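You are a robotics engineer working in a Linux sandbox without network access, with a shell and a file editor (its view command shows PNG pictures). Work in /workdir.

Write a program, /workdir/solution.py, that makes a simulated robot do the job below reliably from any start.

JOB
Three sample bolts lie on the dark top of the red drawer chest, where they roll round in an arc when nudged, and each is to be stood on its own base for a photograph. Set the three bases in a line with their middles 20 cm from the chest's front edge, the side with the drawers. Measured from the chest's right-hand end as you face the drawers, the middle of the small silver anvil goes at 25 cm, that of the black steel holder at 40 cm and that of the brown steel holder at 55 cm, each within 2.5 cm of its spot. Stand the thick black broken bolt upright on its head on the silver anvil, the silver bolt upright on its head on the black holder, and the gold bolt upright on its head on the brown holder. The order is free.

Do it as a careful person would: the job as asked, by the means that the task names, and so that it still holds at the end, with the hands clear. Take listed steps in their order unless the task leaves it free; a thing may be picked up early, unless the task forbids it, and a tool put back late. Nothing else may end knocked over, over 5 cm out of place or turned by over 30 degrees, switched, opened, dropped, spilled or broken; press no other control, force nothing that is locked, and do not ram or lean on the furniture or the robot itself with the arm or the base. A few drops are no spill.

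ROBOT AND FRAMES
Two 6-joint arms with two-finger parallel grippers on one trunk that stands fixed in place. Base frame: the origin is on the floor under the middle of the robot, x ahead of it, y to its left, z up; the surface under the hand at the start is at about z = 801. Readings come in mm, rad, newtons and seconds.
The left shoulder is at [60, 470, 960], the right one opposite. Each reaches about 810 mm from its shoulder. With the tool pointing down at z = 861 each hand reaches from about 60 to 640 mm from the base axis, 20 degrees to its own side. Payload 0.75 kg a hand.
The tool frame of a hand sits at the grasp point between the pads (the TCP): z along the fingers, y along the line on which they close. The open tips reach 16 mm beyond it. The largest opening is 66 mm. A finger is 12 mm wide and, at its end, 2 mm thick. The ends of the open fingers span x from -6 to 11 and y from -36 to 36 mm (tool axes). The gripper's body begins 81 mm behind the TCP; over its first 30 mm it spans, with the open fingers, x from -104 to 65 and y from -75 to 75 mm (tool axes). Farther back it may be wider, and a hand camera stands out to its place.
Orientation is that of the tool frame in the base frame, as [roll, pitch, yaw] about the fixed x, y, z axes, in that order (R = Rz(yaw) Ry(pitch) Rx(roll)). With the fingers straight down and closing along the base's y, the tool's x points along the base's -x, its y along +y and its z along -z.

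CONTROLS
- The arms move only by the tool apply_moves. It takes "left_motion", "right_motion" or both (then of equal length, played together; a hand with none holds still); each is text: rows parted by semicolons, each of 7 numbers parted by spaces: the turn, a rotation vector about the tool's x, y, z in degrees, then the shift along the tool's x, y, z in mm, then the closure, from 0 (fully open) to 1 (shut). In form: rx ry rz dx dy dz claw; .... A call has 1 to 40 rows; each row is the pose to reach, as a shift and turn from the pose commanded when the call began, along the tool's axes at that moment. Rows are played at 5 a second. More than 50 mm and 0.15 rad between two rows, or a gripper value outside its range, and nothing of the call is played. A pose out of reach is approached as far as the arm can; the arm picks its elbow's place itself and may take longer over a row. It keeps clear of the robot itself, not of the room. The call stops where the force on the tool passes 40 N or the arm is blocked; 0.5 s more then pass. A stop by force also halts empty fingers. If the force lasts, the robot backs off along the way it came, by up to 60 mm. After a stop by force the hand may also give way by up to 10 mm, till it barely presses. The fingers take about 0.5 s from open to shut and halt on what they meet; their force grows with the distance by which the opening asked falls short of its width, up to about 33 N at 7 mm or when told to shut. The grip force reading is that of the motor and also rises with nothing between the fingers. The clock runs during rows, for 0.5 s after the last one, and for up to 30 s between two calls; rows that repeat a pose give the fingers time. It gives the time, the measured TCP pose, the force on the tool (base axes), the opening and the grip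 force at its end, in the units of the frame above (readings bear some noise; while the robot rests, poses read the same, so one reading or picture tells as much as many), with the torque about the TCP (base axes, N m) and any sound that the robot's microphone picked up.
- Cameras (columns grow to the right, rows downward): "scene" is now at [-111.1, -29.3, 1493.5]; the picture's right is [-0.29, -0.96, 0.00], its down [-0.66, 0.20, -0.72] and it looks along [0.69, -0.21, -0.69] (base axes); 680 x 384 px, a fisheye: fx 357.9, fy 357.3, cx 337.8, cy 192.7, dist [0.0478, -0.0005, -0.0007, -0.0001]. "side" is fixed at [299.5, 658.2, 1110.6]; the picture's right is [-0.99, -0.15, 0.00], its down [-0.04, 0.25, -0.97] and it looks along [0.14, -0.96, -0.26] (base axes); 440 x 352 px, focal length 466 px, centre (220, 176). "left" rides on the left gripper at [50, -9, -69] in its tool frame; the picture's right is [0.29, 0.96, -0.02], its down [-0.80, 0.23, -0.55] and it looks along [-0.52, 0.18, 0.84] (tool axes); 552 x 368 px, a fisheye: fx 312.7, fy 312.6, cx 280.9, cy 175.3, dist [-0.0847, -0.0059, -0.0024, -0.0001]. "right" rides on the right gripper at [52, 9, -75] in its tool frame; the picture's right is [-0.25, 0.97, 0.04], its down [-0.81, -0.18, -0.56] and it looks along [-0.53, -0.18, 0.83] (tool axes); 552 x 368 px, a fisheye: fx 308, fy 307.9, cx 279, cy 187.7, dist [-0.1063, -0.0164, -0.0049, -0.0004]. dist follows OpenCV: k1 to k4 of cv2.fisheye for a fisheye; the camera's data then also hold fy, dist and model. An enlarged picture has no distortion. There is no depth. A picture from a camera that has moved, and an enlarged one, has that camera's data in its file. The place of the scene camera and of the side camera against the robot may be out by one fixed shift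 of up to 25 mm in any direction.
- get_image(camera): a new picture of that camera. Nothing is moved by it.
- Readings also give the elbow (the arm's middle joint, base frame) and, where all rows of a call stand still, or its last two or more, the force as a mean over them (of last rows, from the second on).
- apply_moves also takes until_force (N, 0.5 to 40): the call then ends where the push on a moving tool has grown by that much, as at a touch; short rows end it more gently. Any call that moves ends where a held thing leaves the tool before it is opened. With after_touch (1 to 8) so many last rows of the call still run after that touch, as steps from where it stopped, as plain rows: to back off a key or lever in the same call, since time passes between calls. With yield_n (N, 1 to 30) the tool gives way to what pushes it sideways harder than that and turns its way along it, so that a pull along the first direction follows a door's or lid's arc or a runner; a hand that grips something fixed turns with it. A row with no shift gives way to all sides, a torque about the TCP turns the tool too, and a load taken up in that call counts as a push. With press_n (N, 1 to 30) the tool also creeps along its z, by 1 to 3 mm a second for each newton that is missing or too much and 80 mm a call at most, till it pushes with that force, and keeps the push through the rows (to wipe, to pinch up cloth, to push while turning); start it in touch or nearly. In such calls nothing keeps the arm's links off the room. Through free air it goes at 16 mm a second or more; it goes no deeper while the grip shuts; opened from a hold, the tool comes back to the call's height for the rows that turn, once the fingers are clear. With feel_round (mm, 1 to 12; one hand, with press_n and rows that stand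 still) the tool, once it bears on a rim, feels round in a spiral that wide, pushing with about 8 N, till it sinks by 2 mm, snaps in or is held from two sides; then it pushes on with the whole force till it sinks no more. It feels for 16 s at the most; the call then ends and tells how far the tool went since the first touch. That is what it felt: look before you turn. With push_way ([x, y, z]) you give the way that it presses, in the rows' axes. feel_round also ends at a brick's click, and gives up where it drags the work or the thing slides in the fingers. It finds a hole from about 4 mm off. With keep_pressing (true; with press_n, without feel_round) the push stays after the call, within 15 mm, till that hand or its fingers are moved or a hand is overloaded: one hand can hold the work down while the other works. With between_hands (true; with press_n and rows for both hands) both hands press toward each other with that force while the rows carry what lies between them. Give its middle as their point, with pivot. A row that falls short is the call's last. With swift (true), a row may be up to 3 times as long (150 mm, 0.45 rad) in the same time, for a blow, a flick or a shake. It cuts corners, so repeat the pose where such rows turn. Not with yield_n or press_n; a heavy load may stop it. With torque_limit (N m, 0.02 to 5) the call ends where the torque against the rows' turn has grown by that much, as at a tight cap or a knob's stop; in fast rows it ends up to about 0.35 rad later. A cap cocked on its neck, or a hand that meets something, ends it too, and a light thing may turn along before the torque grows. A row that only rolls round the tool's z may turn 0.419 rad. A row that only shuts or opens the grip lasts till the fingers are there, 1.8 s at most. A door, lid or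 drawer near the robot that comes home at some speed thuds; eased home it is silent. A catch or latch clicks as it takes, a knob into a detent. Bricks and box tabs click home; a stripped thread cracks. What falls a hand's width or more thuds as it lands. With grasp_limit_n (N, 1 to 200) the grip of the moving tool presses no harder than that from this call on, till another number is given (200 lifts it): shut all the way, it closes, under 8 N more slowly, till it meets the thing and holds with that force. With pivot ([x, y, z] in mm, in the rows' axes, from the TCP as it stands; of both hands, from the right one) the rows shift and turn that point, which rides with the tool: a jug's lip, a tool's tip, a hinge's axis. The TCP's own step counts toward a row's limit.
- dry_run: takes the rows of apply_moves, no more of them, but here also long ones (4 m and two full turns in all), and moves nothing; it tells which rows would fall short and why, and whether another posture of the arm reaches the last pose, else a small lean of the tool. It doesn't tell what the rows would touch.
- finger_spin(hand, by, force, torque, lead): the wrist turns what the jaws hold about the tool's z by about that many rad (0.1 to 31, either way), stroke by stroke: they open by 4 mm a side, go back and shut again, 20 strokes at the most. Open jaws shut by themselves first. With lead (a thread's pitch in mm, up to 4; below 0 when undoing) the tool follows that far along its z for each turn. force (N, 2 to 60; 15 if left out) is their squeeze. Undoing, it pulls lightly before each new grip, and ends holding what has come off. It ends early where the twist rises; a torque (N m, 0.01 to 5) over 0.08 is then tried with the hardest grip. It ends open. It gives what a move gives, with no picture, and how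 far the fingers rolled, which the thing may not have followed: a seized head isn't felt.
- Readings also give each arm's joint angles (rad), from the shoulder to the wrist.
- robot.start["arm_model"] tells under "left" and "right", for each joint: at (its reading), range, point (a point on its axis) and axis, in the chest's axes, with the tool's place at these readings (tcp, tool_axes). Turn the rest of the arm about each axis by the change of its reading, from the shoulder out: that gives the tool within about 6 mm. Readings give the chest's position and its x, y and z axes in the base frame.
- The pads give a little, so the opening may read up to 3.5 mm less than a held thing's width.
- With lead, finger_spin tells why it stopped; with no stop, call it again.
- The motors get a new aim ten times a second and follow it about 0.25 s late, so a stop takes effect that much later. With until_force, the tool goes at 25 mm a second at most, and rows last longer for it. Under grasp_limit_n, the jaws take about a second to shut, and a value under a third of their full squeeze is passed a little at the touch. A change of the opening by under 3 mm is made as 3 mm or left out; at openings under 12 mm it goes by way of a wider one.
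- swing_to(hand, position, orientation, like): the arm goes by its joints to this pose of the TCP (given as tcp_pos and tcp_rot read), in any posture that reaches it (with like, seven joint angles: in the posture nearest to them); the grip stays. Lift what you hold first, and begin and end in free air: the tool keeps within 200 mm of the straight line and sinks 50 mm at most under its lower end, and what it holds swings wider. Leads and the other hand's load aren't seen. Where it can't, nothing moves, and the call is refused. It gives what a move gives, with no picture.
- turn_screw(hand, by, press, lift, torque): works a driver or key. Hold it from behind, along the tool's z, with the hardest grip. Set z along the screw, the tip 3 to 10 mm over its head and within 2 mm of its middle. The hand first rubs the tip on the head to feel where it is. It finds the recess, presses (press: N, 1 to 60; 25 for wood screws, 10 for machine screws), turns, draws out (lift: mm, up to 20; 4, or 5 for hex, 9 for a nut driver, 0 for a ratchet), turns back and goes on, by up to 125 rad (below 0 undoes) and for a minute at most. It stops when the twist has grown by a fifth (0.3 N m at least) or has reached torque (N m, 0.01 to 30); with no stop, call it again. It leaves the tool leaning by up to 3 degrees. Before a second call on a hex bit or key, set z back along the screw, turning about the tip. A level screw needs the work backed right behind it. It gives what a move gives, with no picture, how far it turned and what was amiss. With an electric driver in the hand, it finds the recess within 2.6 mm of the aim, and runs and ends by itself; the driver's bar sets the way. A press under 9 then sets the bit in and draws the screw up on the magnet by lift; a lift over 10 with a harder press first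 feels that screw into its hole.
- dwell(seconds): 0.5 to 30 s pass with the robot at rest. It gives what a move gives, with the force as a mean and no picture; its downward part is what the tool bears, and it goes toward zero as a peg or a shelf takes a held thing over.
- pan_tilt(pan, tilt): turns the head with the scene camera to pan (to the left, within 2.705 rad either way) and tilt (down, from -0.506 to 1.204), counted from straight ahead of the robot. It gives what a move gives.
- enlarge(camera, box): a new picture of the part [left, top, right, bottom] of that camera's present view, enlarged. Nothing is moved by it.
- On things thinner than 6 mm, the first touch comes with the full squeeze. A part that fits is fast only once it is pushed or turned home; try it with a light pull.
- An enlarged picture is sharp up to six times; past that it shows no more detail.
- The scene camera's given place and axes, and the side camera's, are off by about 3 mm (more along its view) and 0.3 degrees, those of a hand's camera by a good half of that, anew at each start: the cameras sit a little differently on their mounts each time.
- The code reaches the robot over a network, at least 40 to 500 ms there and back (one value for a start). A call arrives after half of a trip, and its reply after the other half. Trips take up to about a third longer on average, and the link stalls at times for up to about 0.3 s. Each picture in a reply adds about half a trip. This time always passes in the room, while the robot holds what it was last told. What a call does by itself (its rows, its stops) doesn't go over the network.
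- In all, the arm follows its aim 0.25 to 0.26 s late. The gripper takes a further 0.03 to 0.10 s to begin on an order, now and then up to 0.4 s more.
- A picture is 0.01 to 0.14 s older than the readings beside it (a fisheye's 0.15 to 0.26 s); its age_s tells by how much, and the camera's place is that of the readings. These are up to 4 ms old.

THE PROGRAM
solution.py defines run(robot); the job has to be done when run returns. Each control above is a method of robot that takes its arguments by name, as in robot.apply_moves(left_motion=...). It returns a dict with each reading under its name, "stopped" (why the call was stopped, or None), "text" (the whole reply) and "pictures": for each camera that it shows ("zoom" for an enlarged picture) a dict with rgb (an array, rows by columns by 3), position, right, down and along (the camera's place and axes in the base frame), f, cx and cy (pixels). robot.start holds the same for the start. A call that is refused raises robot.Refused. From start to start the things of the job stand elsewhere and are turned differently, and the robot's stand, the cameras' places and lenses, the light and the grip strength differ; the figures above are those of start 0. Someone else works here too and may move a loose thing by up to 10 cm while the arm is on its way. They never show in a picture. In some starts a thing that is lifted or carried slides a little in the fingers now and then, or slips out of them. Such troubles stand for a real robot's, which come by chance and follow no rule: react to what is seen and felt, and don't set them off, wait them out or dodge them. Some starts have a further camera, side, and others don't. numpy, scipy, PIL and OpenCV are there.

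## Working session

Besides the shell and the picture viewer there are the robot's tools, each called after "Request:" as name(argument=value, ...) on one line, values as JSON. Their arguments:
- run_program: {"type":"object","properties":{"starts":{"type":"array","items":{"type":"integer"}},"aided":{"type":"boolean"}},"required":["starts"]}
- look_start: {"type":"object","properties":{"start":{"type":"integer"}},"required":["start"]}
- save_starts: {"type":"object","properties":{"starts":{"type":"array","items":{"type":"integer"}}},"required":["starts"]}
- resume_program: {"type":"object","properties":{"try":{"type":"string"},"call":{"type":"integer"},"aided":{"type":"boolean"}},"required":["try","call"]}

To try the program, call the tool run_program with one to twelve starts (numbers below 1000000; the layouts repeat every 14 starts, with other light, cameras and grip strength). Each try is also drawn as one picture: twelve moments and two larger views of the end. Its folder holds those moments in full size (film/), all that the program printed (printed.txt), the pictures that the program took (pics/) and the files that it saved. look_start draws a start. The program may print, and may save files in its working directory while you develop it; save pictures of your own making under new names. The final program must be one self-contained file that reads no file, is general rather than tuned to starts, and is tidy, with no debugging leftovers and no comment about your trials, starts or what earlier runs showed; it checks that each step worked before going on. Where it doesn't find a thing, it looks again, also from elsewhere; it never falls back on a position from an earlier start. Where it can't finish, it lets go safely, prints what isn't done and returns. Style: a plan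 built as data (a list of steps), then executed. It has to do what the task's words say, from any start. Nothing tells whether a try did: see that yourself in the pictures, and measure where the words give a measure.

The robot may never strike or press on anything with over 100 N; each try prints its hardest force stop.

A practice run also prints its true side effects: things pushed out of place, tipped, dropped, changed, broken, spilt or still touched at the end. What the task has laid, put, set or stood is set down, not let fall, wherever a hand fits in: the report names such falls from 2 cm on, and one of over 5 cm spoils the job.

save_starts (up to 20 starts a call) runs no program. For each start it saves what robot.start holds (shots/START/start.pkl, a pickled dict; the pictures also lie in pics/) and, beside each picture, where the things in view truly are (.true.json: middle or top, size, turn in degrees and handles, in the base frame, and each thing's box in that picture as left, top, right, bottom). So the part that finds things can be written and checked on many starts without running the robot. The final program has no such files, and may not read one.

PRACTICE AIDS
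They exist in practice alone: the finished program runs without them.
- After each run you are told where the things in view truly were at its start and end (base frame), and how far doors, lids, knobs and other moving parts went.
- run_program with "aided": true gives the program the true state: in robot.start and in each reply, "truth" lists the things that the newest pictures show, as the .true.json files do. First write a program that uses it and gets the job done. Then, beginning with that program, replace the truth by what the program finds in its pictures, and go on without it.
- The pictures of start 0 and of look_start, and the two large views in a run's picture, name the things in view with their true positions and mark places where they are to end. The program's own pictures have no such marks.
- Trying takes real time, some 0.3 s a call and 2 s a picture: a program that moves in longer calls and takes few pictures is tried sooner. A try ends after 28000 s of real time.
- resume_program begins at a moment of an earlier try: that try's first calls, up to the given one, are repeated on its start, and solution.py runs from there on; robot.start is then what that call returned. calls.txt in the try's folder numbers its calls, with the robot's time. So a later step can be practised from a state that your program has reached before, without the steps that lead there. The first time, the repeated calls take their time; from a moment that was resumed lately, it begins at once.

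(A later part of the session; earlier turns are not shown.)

Request:
run_program(starts=[0,1,3], aided=true)

```text
start 0: the program ran to its end; ended at 70 s after 94 calls; force stops 0; side effects: none; picture: runs/003_start0/film.png
truly, at the start (base frame, mm): threaded bolt holder middle [531.0, -103.0, 825.0], turned 28.0 degrees; fixture chest top top [435.0, 382.0, 801.0], turned -90.0 degrees; m-twenty hex bolt middle [379.0, -238.0, 814.0], turned -90.0 degrees; small spare anvil middle [557.0, -362.0, 823.0], turned 145.0 degrees; broken bolt middle [404.0, -418.0, 817.0], turned -90.0 degrees; threaded bolt holder middle [559.0, 108.0, 821.0], turned -151.0 degrees; m-twenty hex bolt middle [400.0, 182.0, 814.0], turned -90.0 degrees; m-sixteen washer middle [594.0, -280.0, 803.0], turned -88.0 degrees; m-twenty wedges drawer middle [372.0, -293.0, 682.0], slid to 0.0 (shut 0.0, open 240.0); m-sixteen wedges drawer middle [327.0, 158.0, 682.0], slid to 47.1 (shut 0.0, open 240.0); wedge test plate middle [344.0, 52.0, 658.0], turned -90.0 degrees; wedge test plate middle [337.0, 159.0, 656.0], turned -90.0 degrees
truly, at the end (base frame, mm): threaded bolt holder middle [529.0, -108.0, 825.0], turned 38.0 degrees; fixture chest top top [435.0, 382.0, 801.0], turned -90.0 degrees; m-twenty hex bolt middle [379.0, -238.0, 814.0], turned -90.0 degrees; small spare anvil middle [557.0, -362.0, 823.0], turned 145.0 degrees; broken bolt middle [404.0, -418.0, 817.0], turned -90.0 degrees; threaded bolt holder middle [559.0, 108.0, 821.0], turned -151.0 degrees; m-twenty hex bolt middle [400.0, 182.0, 814.0], turned -90.0 degrees; impact record sheet middle [426.0, 582.0, 802.0], its own corners [[310.0, 442.0, 802.0], [520.0, 426.0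, 801.0], [542.0, 722.0, 802.0], [332.0, 738.0, 802.0]], 100% lying open; m-twelve wedges drawer middle [376.0, 607.0, 682.0], slid to 0.0 (shut 0.0, open 240.0)
truly, parts that move: m-twenty wedges drawer slides from 0 (shut) to 240 (open) mm: 0 at the start, 0 to 0 on the way, 0 at the end; m-sixteen wedges drawer slides from 0 (shut) to 240 (open) mm: 47.1 at the start, 47.1 to 47.1 on the way, 47.1 at the end; m-twelve wedges drawer slides from 0 (shut) to 240 (open) mm: 0 at the start, 0 to 0 on the way, 0 at the end; m-twenty holders drawer slides from 0 (shut) to 240 (open) mm: 0 at the start, 0 to 0 on the way, 0 at the end
  911. ] err [ -7.8  -0.9 -26.7] [-2.65 20.43 -0.4 ] F [4.4, 2.7, -1.6] w 66.0 0.1
move right t 31.3 cmd [ 557. -362.  891.] err [-18.4  -0.7 -28.9] [-2.3  20.36 -0.15] F [-8.2, -2.6, 4.6] w 66.0 0.1
move right t 32.6 cmd [ 487.8 -372.4  941. ] err [ 51.    9.2 -79.1] [ 0.55 -4.49  0.48] F [-2.7, 1.1, 0.8] w 66.0 0.0
move right t 35.2 cmd [ 468.4 -134.3  941. ] err [ 51.    6.4 -76.4] [ 0.52 -4.23 -0.05] F [-9.5, -10.4, 3.6] w 66.0 0.0
move right t 36.8 cmd [ 504.2 -116.4  886. ] err [ 51.8  10.  -67.9] [ 0.38 -4.57  0.08] F [-13.3, -10.8, 10.8] w 66.0 0.1
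move right t 38.8 cmd [ 513.1 -111.9  911. ] err [ 55.5   8.9 -69.8] [ 0.56 -4.09  0.16] F [3.9, 0.7, 5.6] w 66.0 0.0
move right t 40.2 cmd [ 531. -103.  891.] err [ 55.6  12.1 -53.6] [ 1.51 -5.53  0.29] F [-15.8, -10.0, 16.7] w 66.0 0.1
move right t 42.6 cmd [ 468.4 -134.3  941. ] err [ 50.4   7.2 -97.2] [-0.43 -3.06  0.16] F [10.8, 8.9, -9.5] w 66.0 0.0
move right t 45.1 cmd [ 350. -282. 1000.] err [ 48.7   8.4 -97.1] [-0.08 -3.38  0.49] F [12.2, 7.1, -3.8] w 66.0 0.0
swing right t 47.5 cmd [ 250. -700. 1050.] err [  1.   -0.1 -12.4] [1.18 1.26 0.02] F [2.2, -2.0, -8.3] w 66.0 0.0
swing left t 49.1 cmd [ 350.  282. 1000.] err [-2.5  3.7 -4.2] [0.72 0.69 0.02] F [-10.8, 7.1, -3.9] w 66.0 0.0
move left t 50.7 cmd [400. 182. 951.] err [-3.2  4.3 -4.2] [0.89 0.57 0.03] F [-10.5, 9.7, -1.6] w 66.0 0.0
move left t 52.5 cmd [400. 182. 911.] err [-1.3  2.7 -5.4] [ 0.68  0.28 -0.04] F [-15.0, 8.9, -3.0] w 66.0 0.1
move left t 53.8 cmd [400. 182. 871.] err [ 1.1  1.5 -3.9] [ 0.35  0.11 -0.11] F [3.1, -2.5, 4.7] w 66.0 0.0
move left t 55.7 cmd [400. 182. 951.] err [ -0.3   1.5 -19.6] [ 1.3   2.18 -0.12] F [15.0, -11.0, 0.8] w 66.0 0.0
move left t 58.1 cmd [495.6 137.8 941. ] err [ -3.   -2.3 -10.4] [ 0.88  1.18 -0.01] F [3.6, -5.3, 3.7] w 66.0 0.1
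move left t 59.7 cmd [531.8 120.8 886. ] err [ -7.4   2.7 -10.6] [0.98 1.19 0.01] F [-10.7, 8.8, 4.0] w 66.0 0.0
move left t 61.7 cmd [540.9 116.5 911. ] err [ -0.8   2.8 -20.4] [0.97 2.17 0.3 ] F [9.8, -6.6, -3.7] w 66.0 0.0
move left t 63.0 cmd [559. 108. 891.] err [-4.3  2.3 -9.7] [ 0.73  1.33 -0.12] F [-11.0, 7.6, 5.7] w 66.0 0.1
move left t 65.2 cmd [495.6 137.8 941. ] err [ -2.6   3.3 -26.1] [ 2.03  1.89 -0.24] F [-0.2, 0.4, -8.3] w 66.0 0.0
move left t 67.8 cmd [ 350.  282. 1000.] err [ 2.1 -0.9 -9. ] [ 0.78  1.09 -0.39] F [9.8, -7.3, -0.5] w 66.0 0.0
swing left t 69.5 cmd [ 330.  520. 1050.] err [ 3.2 -1.  -6.4] [-0.21  1.09  0.04] F [11.6, 1.3, 3.4] w 66.0 0.2

start 1: the program ran to its end; ended at 111 s after 94 calls; force stops 1, the hardest at 42 N; side effects: none; picture: runs/003_start1/film.png
truly, at the start (base frame, mm): threaded bolt holder middle [473.0, 2.0, 829.0], turned -108.0 degrees; fixture chest top top [481.0, 369.0, 805.0], turned -90.0 degrees; m-twenty hex bolt middle [431.0, -251.0, 818.0], turned -90.0 degrees; small spare anvil middle [559.0, -418.0, 828.0], turned 158.0 degrees; broken bolt middle [458.0, -431.0, 820.0], turned -90.0 degrees; threaded bolt holder middle [601.0, 161.0, 826.0], turned 178.0 degrees; m-twenty hex bolt middle [448.0, 169.0, 818.0], turned -90.0 degrees; m-sixteen wedges drawer middle [378.0, 143.0, 686.0], slid to 43.7 (shut 0.0, open 240.0); wedge test plate middle [396.0, 38.0, 661.0], turned -90.0 degrees; wedge test plate middle [389.0, 145.0, 660.0], turned -90.0 degrees; wedge test plate middle [384.0, 260.0, 659.0], turned -90.0 degrees; m-sixteen washer middle [634.0, -310.0, 806.0], turned -113.0 degrees; m-twenty wedges drawer middle [425.0, -306.0, 686.0], slid to 0.0 (shut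 0.0, open 240.0)
truly, at the end (base frame, mm): threaded bolt holder middle [473.0, 2.0, 829.0], turned -108.0 degrees; fixture chest top top [481.0, 369.0, 805.0], turned -90.0 degrees; m-twenty hex bolt middle [431.0, -251.0, 818.0], turned -90.0 degrees; small spare anvil middle [559.0, -418.0, 828.0], turned 158.0 degrees; broken bolt middle [458.0, -431.0, 820.0], turned -90.0 degrees; threaded bolt holder middle [601.0, 161.0, 826.0], turned 178.0 degrees; m-twenty hex bolt middle [448.0, 169.0, 818.0], turned -90.0 degrees; impact record sheet middle [469.0, 569.0, 805.0], its own corners [[355.0, 427.0, 805.0], [565.0, 414.0, 805.0], [583.0, 711.0, 805.0], [374.0, 724.0, 805.0]], 100% lying open; m-twelve wedges drawer middle [419.0, 594.0, 686.0], slid to 0.0 (shut 0.0, open 240.0)
truly, parts that move: m-sixteen wedges drawer slides from 0 (shut) to 240 (open) mm: 43.7 at the start, 43.7 to 43.7 on the way, 43.7 at the end; m-twenty wedges drawer slides from 0 (shut) to 240 (open) mm: 0 at the start, 0 to 0 on the way, 0 at the end; m-twelve wedges drawer slides from 0 (shut) to 240 (open) mm: 0 at the start, 0 to 0 on the way, 0 at the end; m-twenty holders drawer slides from 0 (shut) to 240 (open) mm: 41.9 at the start, 41.9 to 41.9 on the way, 41.9 at the end; m-sixteen holders drawer slides from 0 (shut) to 240 (open) mm: 0 at the start, 0 to 0 on the way, 0 at the end
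.5, -0.6, 5.7] w 66.0 0.0
move right t 54.7 cmd [ 489.2 -423.1  945. ] err [ 50.2   3.2 -78.8] [ 0.58 -3.   -0.14] F [-6.2, -2.9, 3.4] w 66.0 0.0
move right t 58.9 cmd [415.1 -37.3 945. ] err [ 49.6  -2.4 -84.9] [-0.4  -4.07  0.04] F [-10.7, -15.5, 4.1] w 66.0 0.2
STOPPED apply_moves stopped in row 3 (right hand): the force on the tool passed its limit at 42 N (the readings are from after the stop); the commanded pose is now the measured one
move right t 61.9 cmd [448.2 -14.8 890. ] err [ 48.6   0.3 -71.8] [-0.32 -4.66  0.27] F [9.1, 11.5, -2.2] w 65.7 0.0
move right t 65.1 cmd [456.5  -9.2 915. ] err [ 47.8  -1.  -66.4] [-0.33 -4.03  0.02] F [5.9, 5.9, 1.1] w 66.0 0.1
move right t 67.7 cmd [473.   2. 895.] err [ 45.1   1.  -56.9] [ 0.16 -4.67  0.18] F [-15.0, -14.6, 10.8] w 66.0 0.1
move right t 71.4 cmd [415.1 -37.3 945. ] err [ 44.8  -1.8 -87.4] [-1.58 -3.97  0.53] F [9.4, 10.6, -7.9] w 66.0 0.0
move right t 74.5 cmd [ 350. -282. 1000.] err [ 41.1   2.8 -81.5] [-0.07 -3.78  0.6 ] F [14.3, 9.1, -2.2] w 66.0 0.0
swing right t 77.3 cmd [ 250. -700. 1050.] err [  0.3   1.  -13.3] [1.81 1.66 0.06] F [1.0, -0.5, -9.6] w 66.0 0.0
swing left t 79.4 cmd [ 350.  282. 1000.] err [-3.2  4.6 -4. ] [0.61 1.2  0.08] F [-11.0, 7.9, -3.2] w 66.0 0.0
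move left t 81.7 cmd [448. 169. 955.] err [-2.7  3.8 -5.8] [ 0.49  0.8  -0.03] F [-17.5, 14.6, -4.9] w 66.0 0.1
move left t 84.7 cmd [448. 169. 915.] err [-2.8  1.5 -6.2] [0.73 0.17 0.22] F [-23.2, 14.6, -4.0] w 66.0 0.1
move left t 87.3 cmd [448. 169. 875.] err [-1.1  0.2 -1. ] [0.46 0.17 0.04] F [4.1, -3.6, 5.5] w 66.0 0.0
move left t 90.8 cmd [448. 169. 955.] err [ -0.4   1.3 -22.3] [1.58 2.29 0.17] F [20.6, -15.2, 2.1] w 66.0 0.0
move left t 93.3 cmd [535.6 185.9 945. ] err [ -3.7  -1.  -24.7] [ 1.69  2.43 -0.15] F [16.2, -12.6, -2.5] w 66.0 0.1
move left t 96.1 cmd [573.  171.7 890. ] err [-6.5  1.8 -8.9] [ 1.06  1.19 -0.19] F [-14.7, 9.3, 2.5] w 66.0 0.0
move left t 99.4 cmd [582.3 168.1 915. ] err [ -1.    1.2 -20.4] [0.88 2.21 0.01] F [13.3, -6.5, -3.2] w 66.0 0.1
move left t 102.0 cmd [601. 161. 895.] err [ -5.9   1.3 -10.1] [ 0.68  1.36 -0.42] F [-13.5, 7.7, 6.8] w 66.0 0.0
move left t 106.2 cmd [535.6 185.9 945. ] err [ -3.5   4.3 -29.4] [1.75 2.22 0.07] F [-1.4, 1.5, -10.1] w 66.0 0.1
move left t 109.0 cmd [ 350.  282. 1000.] err [  2.5  -2.  -10.9] [ 1.01  0.86 -0.44] F [14.8, -10.3, 1.7] w 66.0 0.1
swing left t 111.0 cmd [ 330.  520. 1050.] err [ 3.7  0.  -7.2] [-0.09  1.2  -0.09] F [13.4, 1.8, 1.8] w 66.0 0.0

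start 3: the program ran to its end; ended at 61 s after 94 calls; force stops 0; side effects: none; picture: runs/003_start3/film.png
truly, at the start (base frame, mm): threaded bolt holder middle [456.0, -58.0, 834.0], turned -67.0 degrees; fixture chest top top [494.0, 306.0, 809.0], turned -96.0 degrees; m-twenty hex bolt middle [379.0, -306.0, 822.0], turned -96.0 degrees; small spare anvil middle [491.0, -520.0, 831.0], turned -135.0 degrees; broken bolt middle [387.0, -487.0, 825.0], turned -96.0 degrees; threaded bolt holder middle [556.0, 88.0, 830.0], turned 143.0 degrees; m-twenty hex bolt middle [441.0, 110.0, 822.0], turned -96.0 degrees; impact record sheet middle [504.0, 506.0, 810.0], its own corners [[376.0, 377.0, 810.0], [583.0, 342.0, 809.0], [633.0, 635.0, 810.0], [426.0, 670.0, 810.0]], 100% lying open; m-twelve wedges drawer middle [456.0, 536.0, 690.0], slid to 0.0 (shut 0.0, open 240.0); m-sixteen washer middle [584.0, -358.0, 811.0], turned -73.0 degrees; m-twenty wedges drawer middle [339.0, -357.0, 690.0], slid to 27.8 (shut 0.0, open 240.0); wiping rag middle [551.0, 951.0, 813.0], its own corners [[472.0, 1073.0, 813.0], [444.0, 858.0, 813.0], [623.0, 833.0, 813.0], [651.0, 1048.0, 813.0]], 100% lying open; cloth tray middle [549.0, 954.0, 819.0], turned -96.0 degrees; wedge test plate middle [329.0, -473.0, 666.0], turned -96.0 degrees
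truly, at the end (base frame, mm): threaded bolt holder middle [456.0, -58.0, 834.0], turned -67.0 degrees; fixture chest top top [494.0, 306.0, 809.0], turned -96.0 degrees; m-twenty hex bolt middle [379.0, -306.0, 822.0], turned -96.0 degrees; small spare anvil middle [500.0, -534.0, 831.0], turned -136.0 degrees; broken bolt middle [387.0, -487.0, 825.0], turned -96.0 degrees; threaded bolt holder middle [556.0, 88.0, 830.0], turned 143.0 degrees; m-twenty hex bolt middle [441.0, 110.0, 822.0], turned -96.0 degrees; impact record sheet middle [504.0, 506.0, 810.0], its own corners [[376.0, 377.0, 810.0], [583.0, 342.0, 809.0], [633.0, 635.0, 810.0], [426.0, 670.0, 810.0]], 100% lying open; m-twelve wedges drawer middle [456.0, 536.0, 690.0], slid to 0.0 (shut 0.0, open 240.0); wedge test plate middle [329.0, -473.0, 666.0], turned -96.0 degrees
truly, parts that move: m-twelve wedges drawer slides from 0 (shut) to 240 (open) mm: 0 at the start, 0 to 0 on the way, 0 at the end; m-twenty wedges drawer slides from 0 (shut) to 240 (open) mm: 27.8 at the start, 27.8 to 27.8 on the way, 27.8 at the end; m-sixteen wedges drawer slides from 0 (shut) to 240 (open) mm: 0 at the start, 0 to 0 on the way, 0 at the end; m-sixteen holders drawer slides from 0 (shut) to 240 (open) mm: 0 at the start, 0 to 0 on the way, 0 at the end
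-0.6 -22.3] [ 1.76 22.53 -0.44] F [3.1, -3.5, 3.0] w 66.0 0.2
move right t 27.6 cmd [ 491. -520.  899.] err [-23.6   1.3 -26.5] [ 1.62 24.73 -0.42] F [-11.7, 0.1, 3.6] w 66.0 0.1
move right t 28.7 cmd [ 421.2 -514.3  949. ] err [ 46.4  -4.7 -76.9] [-0.61 -0.23  0.31] F [-3.2, 2.7, 1.5] w 66.0 0.1
move right t 30.0 cmd [396.8 -95.4 949. ] err [  70.3 -375.9  -79.6] [  0.37   0.11 -32.18] F [7.6, -0.5, -2.1] w 66.0 0.1
move right t 31.3 cmd [430.6 -74.  894. ] err [  78.9 -395.7  -65.4] [  2.51  -2.4  -33.43] F [-7.6, -2.8, 14.3] w 65.7 0.1
move right t 33.2 cmd [439.1 -68.7 919. ] err [  80.2 -403.1  -74.1] [  2.78   1.98 -31.9 ] F [4.2, -0.1, 8.1] w 66.0 0.1
move right t 34.3 cmd [456. -58. 899.] err [  80.6 -414.2  -70.1] [  3.12   1.33 -32.05] F [-19.1, 0.2, 24.3] w 66.0 0.1
move right t 36.5 cmd [396.8 -95.4 949. ] err [  73.5 -378.5  -93.5] [  2.73   1.29 -31.71] F [8.0, -1.9, -5.6] w 66.0 0.1
move right t 37.3 cmd [ 350. -282. 1000.] err [ 118.2 -193.6 -144.3] [  2.92 -38.84  -0.83] F [7.3, -1.9, -5.2] w 66.0 0.1
swing right t 40.0 cmd [ 250. -700. 1050.] err [  1.6   0.7 -12.2] [1.81 1.32 0.3 ] F [2.0, -1.2, -8.1] w 66.0 0.1
swing left t 41.7 cmd [ 350.  282. 1000.] err [-2.7  3.8 -3.6] [0.61 1.03 0.03] F [-10.1, 7.1, -2.9] w 66.0 0.0
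move left t 43.8 cmd [441. 110. 959.] err [-0.5  5.2 -8.2] [0.72 0.69 0.03] F [-15.9, 15.8, -4.4] w 66.0 0.1
move left t 45.4 cmd [441. 110. 919.] err [-2.3  1.6 -7.1] [ 0.73  0.17 -0.06] F [-23.7, 18.0, -5.0] w 66.0 0.0
move left t 46.5 cmd [441. 110. 879.] err [-2.5  0.9 -0.3] [ 0.3   0.23 -0.2 ] F [2.3, -3.5, 5.0] w 66.0 0.0
move left t 48.2 cmd [441. 110. 959.] err [  0.7   2.8 -24.8] [ 2.04  2.4  -0.13] F [21.0, -19.4, 2.0] w 66.0 0.1
move left t 50.6 cmd [493.3 119.  949. ] err [ -3.1  -0.1 -24.4] [1.98 2.61 0.13] F [12.3, -13.5, -2.9] w 66.0 0.0
move left t 51.9 cmd [529.1 101.3 894. ] err [-4.8  1.4 -7.4] [ 1.06  1.27 -0.16] F [-11.7, 10.5, 2.7] w 66.0 0.1
move left t 53.7 cmd [538.1  96.9 919. ] err [ -0.4   2.4 -24.3] [1.4  2.34 0.37] F [11.4, -8.2, -6.1] w 66.0 0.0
move left t 54.8 cmd [556.  88. 899.] err [-4.1  2.4 -8.4] [ 0.79  0.98 -0.04] F [-11.4, 7.1, 5.5] w 66.0 0.1
move left t 56.7 cmd [493.3 119.  949. ] err [ -1.4   2.7 -31.2] [ 2.02  2.07 -0.06] F [-0.6, 0.1, -8.7] w 66.0 0.1
move left t 59.1 cmd [ 350.  282. 1000.] err [ 1.6 -4.2 -9.2] [ 1.13  1.2  -0.62] F [13.3, -9.5, 0.0] w 66.0 0.0
swing left t 60.7 cmd [ 330.  520. 1050.] err [ 3.4 -0.6 -6.8] [-0.09  1.2  -0.09] F [13.3, 1.2, 2.9] w 66.0 0.0
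```

```bash
cd /workdir; head -20 runs/003_start0/printed.txt; python3 - <<'E'
import pickle
for s in (0,3):
  L=pickle.load(open(f'runs/003_start{s}/log.pkl','rb'))
  for i,(n,k,r,l) in enumerate(L):
    if n in('apply_moves','swing_to'):
        ex=[x for x in r['text'].split('\n') if not x.startswith(('left_','right_','t:','chest','head'))]
        h='left' if 'left_motion' in k or k.get('hand')=='left' else 'right'
        print(s,i,n,h,r[h+'_joint angles'],[e for e in ex if 'allow' not in e])
E
```

```text
swing left t 2.2 cmd [ 330.  520. 1050.] err [ 2.5 -1.1 -6.6] [-0.21  1.43  0.09] F [12.4, 0.9, 5.5] w 66.0 0.2
swing right t 4.5 cmd [ 250. -700. 1050.] err [ 1.9 -0.3 -8.6] [ 1.41  1.03 -0.04] F [9.4, -10.6, 4.6] w 66.0 0.1
swing right t 9.9 cmd [ 350. -282. 1000.] err [-2.5 -3.7 -3.6] [-0.72  0.63  0.1 ] F [-9.7, -6.3, -1.8] w 66.0 0.1
move right t 11.9 cmd [ 404. -418.  951.] err [-1.8  0.9  0.1] [-0.21  0.11 -0.03] F [0.7, 1.2, 6.5] w 66.0 0.0
move right t 13.7 cmd [ 404. -418.  911.] err [-2.2 -0.9 -3.6] [-0.41  0.23  0.18] F [-13.4, -0.9, -1.6] w 66.0 0.1
move right t 15.0 cmd [ 404. -418.  871.] err [-1.4 -0.3  0. ] [-0.3   0.17 -0.1 ] F [1.8, 0.1, 5.5] w 66.0 0.0
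move right t 16.9 cmd [ 404. -418.  951.] err [ -1.4   0.4 -11.7] [-0.37  2.41 -0.2 ] F [14.2, 1.7, 1.0] w 66.0 0.0
move right t 19.2 cmd [ 379. -238.  951.] err [-4.  -4.7 -4.1] [-0.32  0.4   0.02] F [-10.5, -8.1, -3.9] w 66.0 0.1
move right t 20.9 cmd [ 379. -238.  911.] err [-1.9 -1.  -4.3] [-0.57  0.11  0.  ] F [-12.6, -7.2, -1.8] w 66.0 0.1
move right t 22.3 cmd [ 379. -238.  871.] err [-0.2 -0.2 -0.5] [-0.35  0.23  0.1 ] F [2.3, 2.0, 4.7] w 66.0 0.1
move right t 24.2 cmd [ 379. -238.  951.] err [  0.1   0.2 -14.7] [-1.24  2.12  0.11] F [12.7, 8.5, 0.0] w 66.0 0.0
move right t 26.4 cmd [ 487.8 -372.4  941. ] err [ -2.8   0.8 -13.5] [-0.48  2.14 -0.31] F [12.5, 3.4, -2.1] w 66.0 0.1
move right t 27.9 cmd [ 527.3 -366.5  886. ] err [-6.1 -0.  -6. ] [-0.47  1.15 -0.19] F [-10.6, -2.9, 4.9] w 66.0 0.0
move right t 29.9 cmd [ 537.2 -365.   911. ] err [ -7.8  -0.9 -26.7] [-2.65 20.43 -0.4 ] F [4.4, 2.7, -1.6] w 66.0 0.1
move right t 31.3 cmd [ 557. -362.  891.] err [-18.4  -0.7 -28.9] [-2.3  20.36 -0.15] F [-8.2, -2.6, 4.6] w 66.0 0.1
move right t 32.6 cmd [ 487.8 -372.4  941. ] err [ 51.    9.2 -79.1] [ 0.55 -4.49  0.48] F [-2.7, 1.1, 0.8] w 66.0 0.0
move right t 35.2 cmd [ 468.4 -134.3  941. ] err [ 51.    6.4 -76.4] [ 0.52 -4.23 -0.05] F [-9.5, -10.4, 3.6] w 66.0 0.0
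move right t 36.8 cmd [ 504.2 -116.4  886. ] err [ 51.8  10.  -67.9] [ 0.38 -4.57  0.08] F [-13.3, -10.8, 10.8] w 66.0 0.1
move right t 38.8 cmd [ 513.1 -111.9  911. ] err [ 55.5   8.9 -69.8] [ 0.56 -4.09  0.16] F [3.9, 0.7, 5.6] w 66.0 0.0
move right t 40.2 cmd [ 531. -103.  891.] err [ 55.6  12.1 -53.6] [ 1.51 -5.53  0.29] F [-15.8, -10.0, 16.7] w 66.0 0.1
0 1 swing_to left [-0.178, -0.253, 0.0, 1.899, 0.0, 1.522, -0.176] []
0 2 swing_to right [-0.878, -0.175, 0.0, 1.827, 0.002, 1.518, -0.878] []
0 14 swing_to right [0.572, -0.026, 0.0, 1.817, -0.005, 1.367, 0.571] []
0 15 apply_moves right [0.155, 0.024, 0.0, 1.913, -0.002, 1.206, 0.155] []
0 18 apply_moves right [0.127, 0.3, 0.0, 1.733, 0.038, 1.459, 0.113] []
0 21 apply_moves right [0.127, 0.361, 0.0, 1.775, 0.04, 1.354, 0.113] []
0 25 apply_moves right [0.152, 0.065, 0.0, 1.906, 0.0, 1.215, 0.155] []
0 26 apply_moves right [0.625, 0.162, 0.0, 1.747, 0.0, 1.241, 0.625] []
0 29 apply_moves right [0.543, 0.41, 0.0, 1.56, 0.171, 1.482, 0.501] []
0 32 apply_moves right [0.541, 0.469, 0.0, 1.599, 0.176, 1.386, 0.48] []
0 36 apply_moves right [0.627, 0.215, 0.0, 1.712, 0.005, 1.257, 0.621] []
0 37 apply_moves right [0.262, 0.031, 0.0, 2.152, -0.248, 0.312, 0.326] []
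0 40 apply_moves right [0.25, 0.232, 0.0, 2.08, -0.414, 0.171, 0.483] []
0 43 apply_moves right [0.246, 0.236, 0.0, 2.114, -1.267, 0.072, 1.346] ["right hand out of reach, approached as far as the arm can: row 2 (row 2: the arm can't take that pose from this posture; short by 5.0 mm and 0.07 rad)"]
0 46 apply_moves right [0.246, 0.314, 0.0, 2.091, -2.112, 0.072, 2.194] []
0 50 apply_moves right [0.244, 0.314, 0.0, 2.091, -2.122, 0.073, 2.183] ["right hand out of reach, approached as far as the arm can: row 1 (row 1: the arm can't take that pose from this posture; short by 15.0 mm and 0.07 rad)"]
0 51 apply_moves right [0.705, 0.517, 0.0, 1.71, -0.857, 0.248, 1.002] []
0 54 apply_moves right [0.691, 0.721, 0.0, 1.513, -0.873, 0.236, 1.002] []
0 57 apply_moves right [0.696, 0.749, 0.0, 1.677, -2.679, 0.524, 2.796] []
0 60 apply_moves right [0.689, 0.813, 0.0, 1.576, -2.691, 0.513, 2.798] []
0 64 apply_moves right [0.705, 0.562, 0.0, 1.7, -0.873, 0.239, 1.016] []
0 65 apply_moves right [0.541, 0.194, 0.0, 1.866, -0.037, 1.033, 0.548] []
0 66 swing_to right [-0.874, -0.175, 0.0, 1.84, -0.003, 1.508, -0.874] []
0 67 swing_to left [0.572, -0.024, 0.0, 1.817, -0.003, 1.367, 0.572] []
0 68 apply_moves left [0.702, 0.332, 0.0, 1.501, -0.003, 1.328, 0.702] []
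0 71 apply_moves left [0.614, 0.571, 0.0, 1.295, 0.192, 1.576, 0.586] []
0 74 apply_moves left [0.611, 0.623, 0.0, 1.339, 0.195, 1.478, 0.562] []
0 78 apply_moves left [0.696, 0.377, 0.0, 1.485, 0.009, 1.325, 0.691] []
0 79 apply_moves left [0.724, 0.347, 0.0, 1.689, -0.393, 0.485, 0.574] []
0 82 apply_moves left [0.696, 0.531, 0.0, 1.593, -0.435, 0.398, 0.604] []
0 85 apply_moves left [0.714, 0.532, 0.0, 1.792, -2.363, 0.354, 2.525] []
0 88 apply_moves left [0.705, 0.595, 0.0, 1.724, -2.414, 0.358, 2.564] []
0 92 apply_moves left [0.716, 0.368, 0.0, 1.705, -0.403, 0.469, 0.571] []
0 93 apply_moves left [0.576, 0.003, 0.0, 1.799, -0.002, 1.363, 0.569] []
0 94 swing_to left [-0.178, -0.253, 0.0, 1.897, 0.0, 1.518, -0.178] []
3 1 swing_to left [-0.187, -0.248, 0.0, 1.894, 0.0, 1.518, -0.187] []
3 2 swing_to right [-0.878, -0.169, 0.0, 1.824, 0.002, 1.52, -0.878] []
3 14 swing_to right [0.572, -0.024, 0.0, 1.813, 0.0, 1.37, 0.571] []
3 15 apply_moves right [-0.049, -0.049, 0.0, 1.974, 0.0, 1.227, -0.049] []
3 18 apply_moves right [-0.049, 0.229, 0.0, 1.805, -0.01, 1.459, -0.044] []
3 21 apply_moves right [-0.042, 0.291, 0.0, 1.848, -0.01, 1.353, -0.037] []
3 25 apply_moves right [-0.049, -0.002, 0.0, 1.955, -0.002, 1.234, -0.047] []
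3 26 apply_moves right [0.469, 0.047, 0.0, 1.878, 0.0, 1.225, 0.469] []
3 29 apply_moves right [0.401, 0.298, 0.0, 1.707, 0.131, 1.464, 0.367] []
3 32 apply_moves right [0.401, 0.363, 0.0, 1.747, 0.134, 1.36, 0.351] []
3 36 apply_moves right [0.475, 0.086, 0.0, 1.85, 0.002, 1.248, 0.476] []
3 37 apply_moves right [-0.145, -0.223, 0.0, 2.393, 0.154, 0.316, -0.202] []
3 40 apply_moves right [-0.147, 0.005, 0.0, 2.354, 0.403, 0.112, -0.449] []
3 43 apply_moves right [-0.136, 0.005, 0.0, 2.368, 0.796, 0.044, -0.834] ["right hand out of reach, approached as far as the arm can: row 2 (row 2: the arm can't take that pose from this posture; short by 6.0 mm and 0.122 rad)"]
3 46 apply_moves right [-0.129, 0.093, 0.0, 2.344, 1.312, 0.023, -1.351] []
3 50 apply_moves right [-0.133, 0.094, 0.0, 2.344, 1.496, 0.028, -1.548] ["right hand out of reach, approached as far as the arm can: row 1 (row 1: the arm can't take that pose from this posture; short by 14.0 mm and 0.07 rad)"]
3 51 apply_moves right [-0.01, 0.093, 0.0, 2.354, 1.895, 0.014, -1.901] ['right hand out of reach, approached as far as the arm can: row 3 (row 3: joint 4, 6 at its end (1 is at the shoulder); short by 26.0 mm and 0.035 rad)']
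3 54 apply_moves right [-0.005, 0.318, 0.0, 2.25, 3.067, 0.175, -3.039] []
3 57 apply_moves right [-0.028, 0.401, 0.0, 2.372, 3.061, 0.747, -3.049] ['right hand out of reach, approached as far as the arm can: row 5 (row 5: joint 4, 6 at its end (1 is at the shoulder); short by 2.0 mm and 0.07 rad)']
3 60 apply_moves right [-0.026, 0.49, 0.0, 2.302, 3.065, 0.778, -3.049] []
3 64 apply_moves right [-0.045, 0.145, 0.0, 2.347, 2.046, 0.084, -2.056] ["right hand out of reach, approached as far as the arm can: row 5 (row 5: the arm can't take that pose from this posture; short by 7.0 mm and 0.035 rad)"]
3 65 apply_moves right [-0.049, 0.138, 0.0, 2.347, 1.84, 0.075, -1.85] ["right hand out of reach, approached as far as the arm can: row 1 (row 1: the arm can't take that pose from this posture; short by 18.0 mm and 0.087 rad)"]
3 66 swing_to right [-0.876, -0.169, 0.0, 1.836, 0.002, 1.515, -0.883] []
3 67 swing_to left [0.569, -0.023, 0.0, 1.813, 0.0, 1.372, 0.569] []
3 68 apply_moves left [0.75, 0.628, 0.0, 1.002, 0.0, 1.531, 0.749] []
3 71 apply_moves left [0.679, 0.923, 0.0, 0.628, 0.218, 1.871, 0.714] []
3 74 apply_moves left [0.677, 0.927, 0.0, 0.731, 0.218, 1.761, 0.686] []
3 78 apply_moves left [0.75, 0.677, 0.0, 0.969, 0.003, 1.55, 0.747] []
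3 79 apply_moves left [0.75, 0.393, 0.0, 1.627, -0.365, 0.532, 0.546] []
3 82 apply_moves left [0.726, 0.548, 0.0, 1.513, -0.386, 0.457, 0.553] []
3 85 apply_moves left [0.745, 0.548, 0.0, 1.738, -2.243, 0.335, 2.407] []
3 88 apply_moves left [0.737, 0.602, 0.0, 1.676, -2.304, 0.34, 2.454] []
3 92 apply_moves left [0.744, 0.398, 0.0, 1.646, -0.382, 0.503, 0.555] []
3 93 apply_moves left [0.585, 0.01, 0.0, 1.791, -0.003, 1.367, 0.574] []
3 94 swing_to left [-0.178, -0.251, 0.0, 1.897, -0.002, 1.518, -0.18] []
```

```bash
cd /workdir; cat > kin.py <<'E'
import numpy as np
from scipy.spatial.transform import Rotation as Rot
class Kin:
    def __init__(s,start,h):
        m=start['arm_model'][h]; use=[i for i,a in enumerate(m['axis']) if any(a)]
        s.use=use; o=np.array(start['chest position'])
        s.q0=np.array(m['at'])[use]; s.P=np.array(m['point'])[use]+o; A=np.array(m['axis'])[use]; s.A=A/np.linalg.norm(A,axis=1)[:,None]
        s.p=np.array(m['tcp'])+o; s.R=Rot.from_matrix(np.array(m['tool_axes']).T).as_matrix(); s.lim=np.array(m['range'])[use]
    def fk(s,q,full=False):
        R=np.eye(3);t=np.zeros(3);P=[];A=[]
        Rs=Rot.from_rotvec(s.A*(q-s.q0)[:,None]).as_matrix()
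        for i in range(6):
            P.append(R@s.P[i]+t);A.append(R@s.A[i])
            t=t+R@(s.P[i]-Rs[i]@s.P[i]);R=R@Rs[i]
        p=R@s.p+t;R=R@s.R
        if full:
            P=np.array(P);A=np.array(A)
            return p,R,np.vstack([np.cross(A,p-P).T,A.T]),P,A
        return p,R
    def ik(s,p,R,q):
        q=np.array(q,float)
        for i in range(60):
            a,B,J,_,_=s.fk(q,True)
            e=np.r_[p-a,200*Rot.from_matrix(R@B.T).as_rotvec()];J[3:]*=200
            if np.abs(e).max()<0.01:break
            d=np.linalg.solve(J.T@J+1*np.eye(6),J.T@e);q+=d/max(1,np.abs(d).max()/0.3)
        return q
E
python3 - <<'E'
import pickle,re,numpy as np
from kin import *
np.set_printoptions(precision=1,suppress=True,linewidth=200)
for s in (0,1,3):
  L=pickle.load(open(f'runs/003_start{s}/log.pkl','rb'))
  K={h:Kin(L[0][2],h) for h in('left','right')}
  cmd={};prev={h:K[h].q0 for h in K}
  for i,(n,k,r,l) in enumerate(L):
    if n in('apply_moves','swing_to'):
        h='left' if 'left_motion' in k or k.get('hand')=='left' else 'right'
        if n=='swing_to': cmd[h]=(np.array(k['position']),Rot.from_euler('xyz',k['orientation']).as_matrix())
        else:
            row=np.array(k[h+'_motion'].split(';')[-1].split(),float);p,R=cmd[h]
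            cmd[h]=(p+R@row[3:6],R@Rot.from_rotvec(row[:3],degrees=True).as_matrix())
        q=np.array(r[h+'_joint angles'])[K[h].use]
        p,R=K[h].fk(q); Rr=Rot.from_euler('xyz',r[h+'_tcp_rot']).as_matrix()
        qm=K[h].ik(np.array(r[h+'_tcp_pos']),Rr,q)
        qc=K[h].ik(*cmd[h],q)
        if not(h=='right' and 42<i<66): print(s,i,n[:5],h[0],'fkerr',p-r[h+'_tcp_pos'],'cmd-meas',' '.join('%6.1f'%a for a in 1000*(qc-qm)),' | moved',' '.join('%6.0f'%a for a in 1000*(qm-prev[h])))
        prev[h]=qm
E
```

```text
0 1 swing l fkerr [-0.4  0.2 -0.2] cmd-meas   -6.1  -25.4    1.4    0.8   -1.2   -7.8  | moved  -1256   -710    929      0   -209  -1253
0 2 swing r fkerr [-0.1  0.   0.5] cmd-meas   -3.0  -26.5   -2.3   -1.9   -1.6   -3.5  | moved  -1360   -366    410      2    -25  -1358
0 14 swing r fkerr [ 0.  -0.4 -0.1] cmd-meas    2.4    0.4  -12.8    4.8   -3.6    3.1  | moved   1450    148    -11     -6   -151   1449
0 15 apply r fkerr [0.3 0.3 0.4] cmd-meas   -5.2    3.6   -4.1    3.5   -2.0   -7.1  | moved   -418     50     98      1   -161   -415
0 18 apply r fkerr [0.1 0.2 0.5] cmd-meas   -2.0   -1.6  -12.0    6.6    8.8   -1.5  | moved    -28    277   -181     40    253    -42
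0 21 apply r fkerr [0.6 0.  0.5] cmd-meas   -1.6    1.8   -3.7    3.5   -1.4   -5.6  | moved     -0     60     43      4   -105     -1
0 25 apply r fkerr [-0.2  0.1 -0.1] cmd-meas   -1.8  -36.6    3.6    0.0   -9.5   -5.2  | moved     25   -297    130    -40   -140     41
0 26 apply r fkerr [0.1 0.  0.4] cmd-meas    3.5    8.7  -26.5    0.5    8.9    3.8  | moved    474     98   -159     -0     27    470
0 29 apply r fkerr [-0.  -0.1  0.7] cmd-meas   -3.4   -3.0  -11.1    6.1    8.3   -4.6  | moved    -82    248   -187    172    239   -122
0 32 apply r fkerr [-0.  -0.2 -0.2] cmd-meas   -1.4   -4.2    4.2    3.5   -6.3   -2.5  | moved     -2     58     37      5    -93    -22
0 36 apply r fkerr [0.2 0.3 0. ] cmd-meas    1.8  -43.1    8.2   -4.3   -7.7    5.2  | moved     86   -255    115   -172   -130    143
0 37 apply r fkerr [-0.2 -0.   0.4] cmd-meas   -6.4  -27.7   -0.3   12.3  -12.1  -21.1  | moved   -366   -182    439   -248   -947   -300
0 40 apply r fkerr [-0.   0.2  0.1] cmd-meas   -6.8   -1.0  -13.3   31.7  -10.3  -36.7  | moved    -12    200    -72   -173   -140    165
0 66 swing r fkerr [0.3 0.7 0.5] cmd-meas   -4.8  -24.9  -16.6    3.7   11.6   -4.8  | moved  -1417   -369    -23     32    472  -1426
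0 67 swing l fkerr [-0.2  0.2 -0.2] cmd-meas    2.7   -0.6  -13.7    4.2   -2.6    1.5  | moved    749    228    -81     -3   -155    748
0 68 apply l fkerr [-0.5  0.2  0. ] cmd-meas    0.3    1.9  -17.5    5.6   -2.1   -1.6  | moved    130    357   -316     -1    -40    131
0 71 apply l fkerr [0.  0.1 0.1] cmd-meas    0.3   -4.0  -13.0    6.8    6.2    0.3  | moved    -88    238   -205    197    248   -117
0 74 apply l fkerr [0.  0.7 0.1] cmd-meas    2.0   -9.0    1.8    4.9    1.7    2.5  | moved     -2     52     43      3    -98    -23
0 78 apply l fkerr [0.  0.6 0. ] cmd-meas    5.3  -42.6   -2.3   -7.2    1.2    9.2  | moved     85   -246    147   -187   -153    129
0 79 apply l fkerr [-0.3  0.   0.6] cmd-meas   -8.0  -19.8    4.4   -1.8  -11.8   -4.0  | moved     26    -28    203   -400   -839   -121
0 82 apply l fkerr [ 0.3  0.9 -0.9] cmd-meas   -5.8   -3.0  -22.9    6.8   -3.0  -10.8  | moved    -26    181    -96    -42    -85     32
0 85 apply l fkerr [-0.3 -0.5  0.4] cmd-meas    4.1  -31.8    2.0  -13.9   12.1    4.5  | moved     15      3    201  -1931    -44   1926
0 88 apply l fkerr [0.  0.  0.7] cmd-meas   -0.5   -4.6  -13.2   -7.9    9.3    5.3  | moved     -8     63    -70    -42      1     29
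0 92 apply l fkerr [-0.4 -0.4  0.7] cmd-meas    1.1  -40.1  -12.9    6.5    5.4    0.5  | moved      9   -227    -18   2008    111  -1991
0 93 apply l fkerr [-0.2 -0.1  0.4] cmd-meas    0.4  -28.5    3.1    1.3    2.1    6.9  | moved   -140   -365     94    400    894      0
0 94 swing l fkerr [0.1 0.3 0.2] cmd-meas   -5.5  -23.8    0.6   -0.2    3.9   -6.1  | moved   -752   -258     99      1    155   -745
1 1 swing l fkerr [ 0.  -0.1  0.2] cmd-meas   -6.2  -25.5   -0.2    1.0   -0.5   -6.9  | moved  -1115   -701    773     -2    -59  -1113
1 2 swing r fkerr [-0.1  0.  -0.4] cmd-meas   -2.4  -27.0    1.3   -3.4   -3.4   -1.8  | moved  -1540   -111    336      3   -205  -1541
1 14 swing r fkerr [-0.3  0.   0.1] cmd-meas    3.1    2.2  -17.4    3.0    0.2   -0.1  | moved   1449    146     -3     -5   -157   1453
1 15 apply r fkerr [ 0.3 -0.  -0. ] cmd-meas   -3.5    0.4  -16.4   -2.2   -0.9   -2.2  | moved   -471    211   -115      5    -94   -475
1 18 apply r fkerr [ 0.   0.  -0.4] cmd-meas   -3.4    0.2  -18.2    2.2    8.8   -1.2  | moved    -14    271   -229     24    298    -20
1 21 apply r fkerr [-0.2  0.3 -0.3] cmd-meas   -2.9   -1.8    3.0    1.0   -3.2   -1.4  | moved     -0     55     35      1    -96     -3
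1 25 apply r fkerr [ 0.5 -0.1  0.2] cmd-meas    3.1  -40.0    4.4   -2.7   -8.4    2.4  | moved      8   -285    174    -25   -195     18
1 26 apply r fkerr [-0.1 -0.2 -0.1] cmd-meas    3.4   -1.1  -17.9    3.2    3.2    1.1  | moved    435     59   -119     -6     32    437
1 29 apply r fkerr [-0.1 -0.1 -0.3] cmd-meas   -1.4    4.1  -23.7    0.8   11.3   -3.6  | moved    -66    244   -212    155    276    -86
1 32 apply r fkerr [-0.1  0.5  0.1] cmd-meas   -1.0    0.6   -2.6    1.0   -0.6   -4.1  | moved     -0     51     37      0    -93    -16
1 36 apply r fkerr [-0.1  0.2 -0.3] cmd-meas    3.4  -42.6    3.1   -6.5   -7.9    2.0  | moved     66   -254    154   -146   -171    101
1 37 apply r fkerr [-0.1  0.3 -0.1] cmd-meas   -6.1  -30.5    5.7   -0.4  -17.5   -6.9  | moved   -399   -320    623   -118  -1003   -378
1 40 apply r fkerr [-0.2 -0.2 -0.4] cmd-meas   -4.0   -2.8  -13.1    6.8   -3.6   -5.7  | moved     -8    201    -61    -88   -161     78
1 66 swing r fkerr [ 0.3  0.6 -0.7] cmd-meas   -4.3  -29.4  -15.4    2.1    1.9   -3.4  | moved  -1416   -311    -42     37    451  -1425
1 67 swing l fkerr [-0.1  0.1 -0.3] cmd-meas    7.6   -1.2  -12.4   -2.4   -9.8    6.6  | moved    744    228    -84      4   -147    744
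1 68 apply l fkerr [-0.1  0.2 -0.2] cmd-meas    3.5    1.2  -21.7   -1.7    4.1    4.2  | moved     89    514   -575     -1     54     87
1 71 apply l fkerr [-0.2 -0.1  0.4] cmd-meas   -3.2    3.3  -27.6    7.1   16.1   -5.4  | moved    -70    261   -279    183    302    -61
1 74 apply l fkerr [-0.3  0.2 -0.4] cmd-meas   -2.5   -2.3    0.2    3.9   -3.9   -5.0  | moved     -1     37     49      1    -86    -21
1 78 apply l fkerr [-0.5 -0.3  0.2] cmd-meas    2.7  -46.3    1.4   -2.8   -3.6    0.1  | moved     71   -251    207   -183   -208     87
1 79 apply l fkerr [-0.  -0.1  0.4] cmd-meas   -6.2  -42.7   -0.2    0.3   -9.3   -1.3  | moved    -60   -157    447   -324   -950   -195
1 82 apply l fkerr [-0.1 -0.2  0. ] cmd-meas   -4.7   -2.6  -16.7    3.7   -8.8   -0.7  | moved    -21    158   -110    -27    -74     16
1 85 apply l fkerr [ 0.4  0.5 -0.3] cmd-meas    2.8  -33.0    5.0  -11.1   14.5    6.7  | moved     13     -1    213  -2092    -98   2090
1 88 apply l fkerr [ 0.3  0.2 -0.3] cmd-meas   -1.4   -2.6  -18.6    7.7    8.1   -6.5  | moved     -6     61    -63    -52      5     41
1 92 apply l fkerr [ 0.4 -0.1  0.4] cmd-meas    2.1  -41.6  -21.2   14.2   12.6  -11.6  | moved      5   -218    -19   2158    145  -2137
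1 93 apply l fkerr [-0.1 -0.1  0.2] cmd-meas   -4.7  -32.2    1.0    6.8    9.0    1.5  | moved     -9   -372    117    329    891     99
1 94 swing l fkerr [-0.1  0.2 -0. ] cmd-meas   -4.0  -27.2    1.2    2.2    5.1   -2.6  | moved   -759   -258     96      4    161   -754
3 1 swing l fkerr [-0.  -0.  -0.1] cmd-meas    3.9  -30.8    6.2    0.7    1.4    3.3  | moved    180   -302    176     -1    113    180
3 2 swing r fkerr [ 0.   0.4 -0.1] cmd-meas   -2.0  -30.4    0.4   -1.7   -1.8   -1.5  | moved  -1089   -161    328      0   -144  -1088
3 14 swing r fkerr [0.1 0.  0. ] cmd-meas    3.3   -0.3  -11.0   -0.4   -5.1    2.8  | moved   1450    144    -10     -0   -150   1451
3 15 apply r fkerr [ 0.1 -0.4  0.1] cmd-meas   -4.4    4.3   -6.1    0.1   -8.2   -5.0  | moved   -619    -24    161     -1   -143   -619
3 18 apply r fkerr [-0.4 -0.2  0.1] cmd-meas    5.0   -0.6   -7.0   -4.3    5.5    3.6  | moved     -0    280   -171    -10    233      5
3 21 apply r fkerr [-0.2  0.2 -0.1] cmd-meas    0.0    3.5    4.1   -6.3   -7.7   -0.0  | moved      5     60     44      2   -107      5
3 25 apply r fkerr [-0.3  0.1  0. ] cmd-meas   -2.0  -43.5   14.2    0.6  -14.7   -3.9  | moved     -7   -292    107      8   -119    -11
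3 26 apply r fkerr [ 0.2 -0.3 -0.5] cmd-meas    4.4    6.9  -27.9    1.0   14.9    3.5  | moved    520     47    -76      0     -9    519
3 29 apply r fkerr [-0.2 -0.1  0.2] cmd-meas   -2.0    4.7  -20.7    5.8   13.7   -1.9  | moved    -68    254   -172    129    239   -103
3 32 apply r fkerr [-0.2  0.1  0.1] cmd-meas   -0.2    1.0   -7.0    2.7    5.0   -1.4  | moved     -2     64     42      5   -106    -16
3 36 apply r fkerr [0.  0.3 0. ] cmd-meas   -0.2  -34.5    1.4   -0.6  -10.6   -3.3  | moved     74   -276    101   -133   -108    126
3 37 apply r fkerr [0.2 0.5 0.3] cmd-meas    1.8  -24.4   -0.3  -18.4  -12.8   25.6  | moved   -622   -310    545    157   -936   -686
3 40 apply r fkerr [ 0.  -0.1  0.4] cmd-meas   11.0    7.6  -11.3  -23.8  -17.1   28.6  | moved      0    229    -41    245   -201   -240
3 66 swing r fkerr [ 0.   0.2 -0.4] cmd-meas   -4.1  -30.0  -10.9   -2.3    1.9    1.3  | moved   -826   -308   -512  -1834   1439    964
3 67 swing l fkerr [ 0.4  0.4 -0.1] cmd-meas    5.5   -2.0  -10.1   -0.8   -8.8    5.2  | moved    756    224    -80      2   -147    756
3 68 apply l fkerr [ 0.1  0.5 -0.5] cmd-meas    6.2    0.4  -28.2    1.0   10.4    5.7  | moved    181    650   -811     -2    157    181
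3 71 apply l fkerr [-0.1  0.   0.2] cmd-meas   -3.1    8.8  -41.3    9.2   22.0    3.4  | moved    -72    295   -372    219    339    -37
3 74 apply l fkerr [0.5 0.3 0.1] cmd-meas   -2.4    7.3  -16.0    2.0    2.0    1.5  | moved     -1      5    101     -0   -107    -28
3 78 apply l fkerr [0.4 0.7 0.4] cmd-meas    5.8  -50.9    6.1   -2.5  -10.2    8.2  | moved     73   -249    237   -215   -212     62
3 79 apply l fkerr [-0.   0.  -0.5] cmd-meas   -3.6  -44.5    7.2  -15.0  -19.4    8.6  | moved     -2   -287    659   -366  -1018   -202
3 82 apply l fkerr [ 0.1 -0.4  0.8] cmd-meas   -3.6   -5.7   -4.5  -15.4  -17.4   15.9  | moved    -24    156   -112    -24    -76      8
3 85 apply l fkerr [ 0.4 -0.1  0.8] cmd-meas    3.0  -39.7    5.9  -31.1   10.9   22.6  | moved     19     -0    226  -1859   -123   1855
3 88 apply l fkerr [-0.1  0.3 -0.4] cmd-meas   -1.7   -2.6  -14.8  -11.1    3.2   10.0  | moved     -8     53    -64    -57      4     43
3 92 apply l fkerr [-0.4  0.2 -0.3] cmd-meas    2.1  -50.6  -11.7    6.9   11.8   -4.9  | moved      7   -203    -30   1918    164  -1893
3 93 apply l fkerr [ 0.1 -0.1  0.4] cmd-meas  -10.5  -36.2   11.7    5.1   -3.7   -0.8  | moved   -158   -387    146    380    866     16
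3 94 swing l fkerr [ 0.1  0.3 -0.1] cmd-meas   -5.9  -25.8    1.2    2.2    3.7   -4.5  | moved   -763   -264    107      2    149   -754
```

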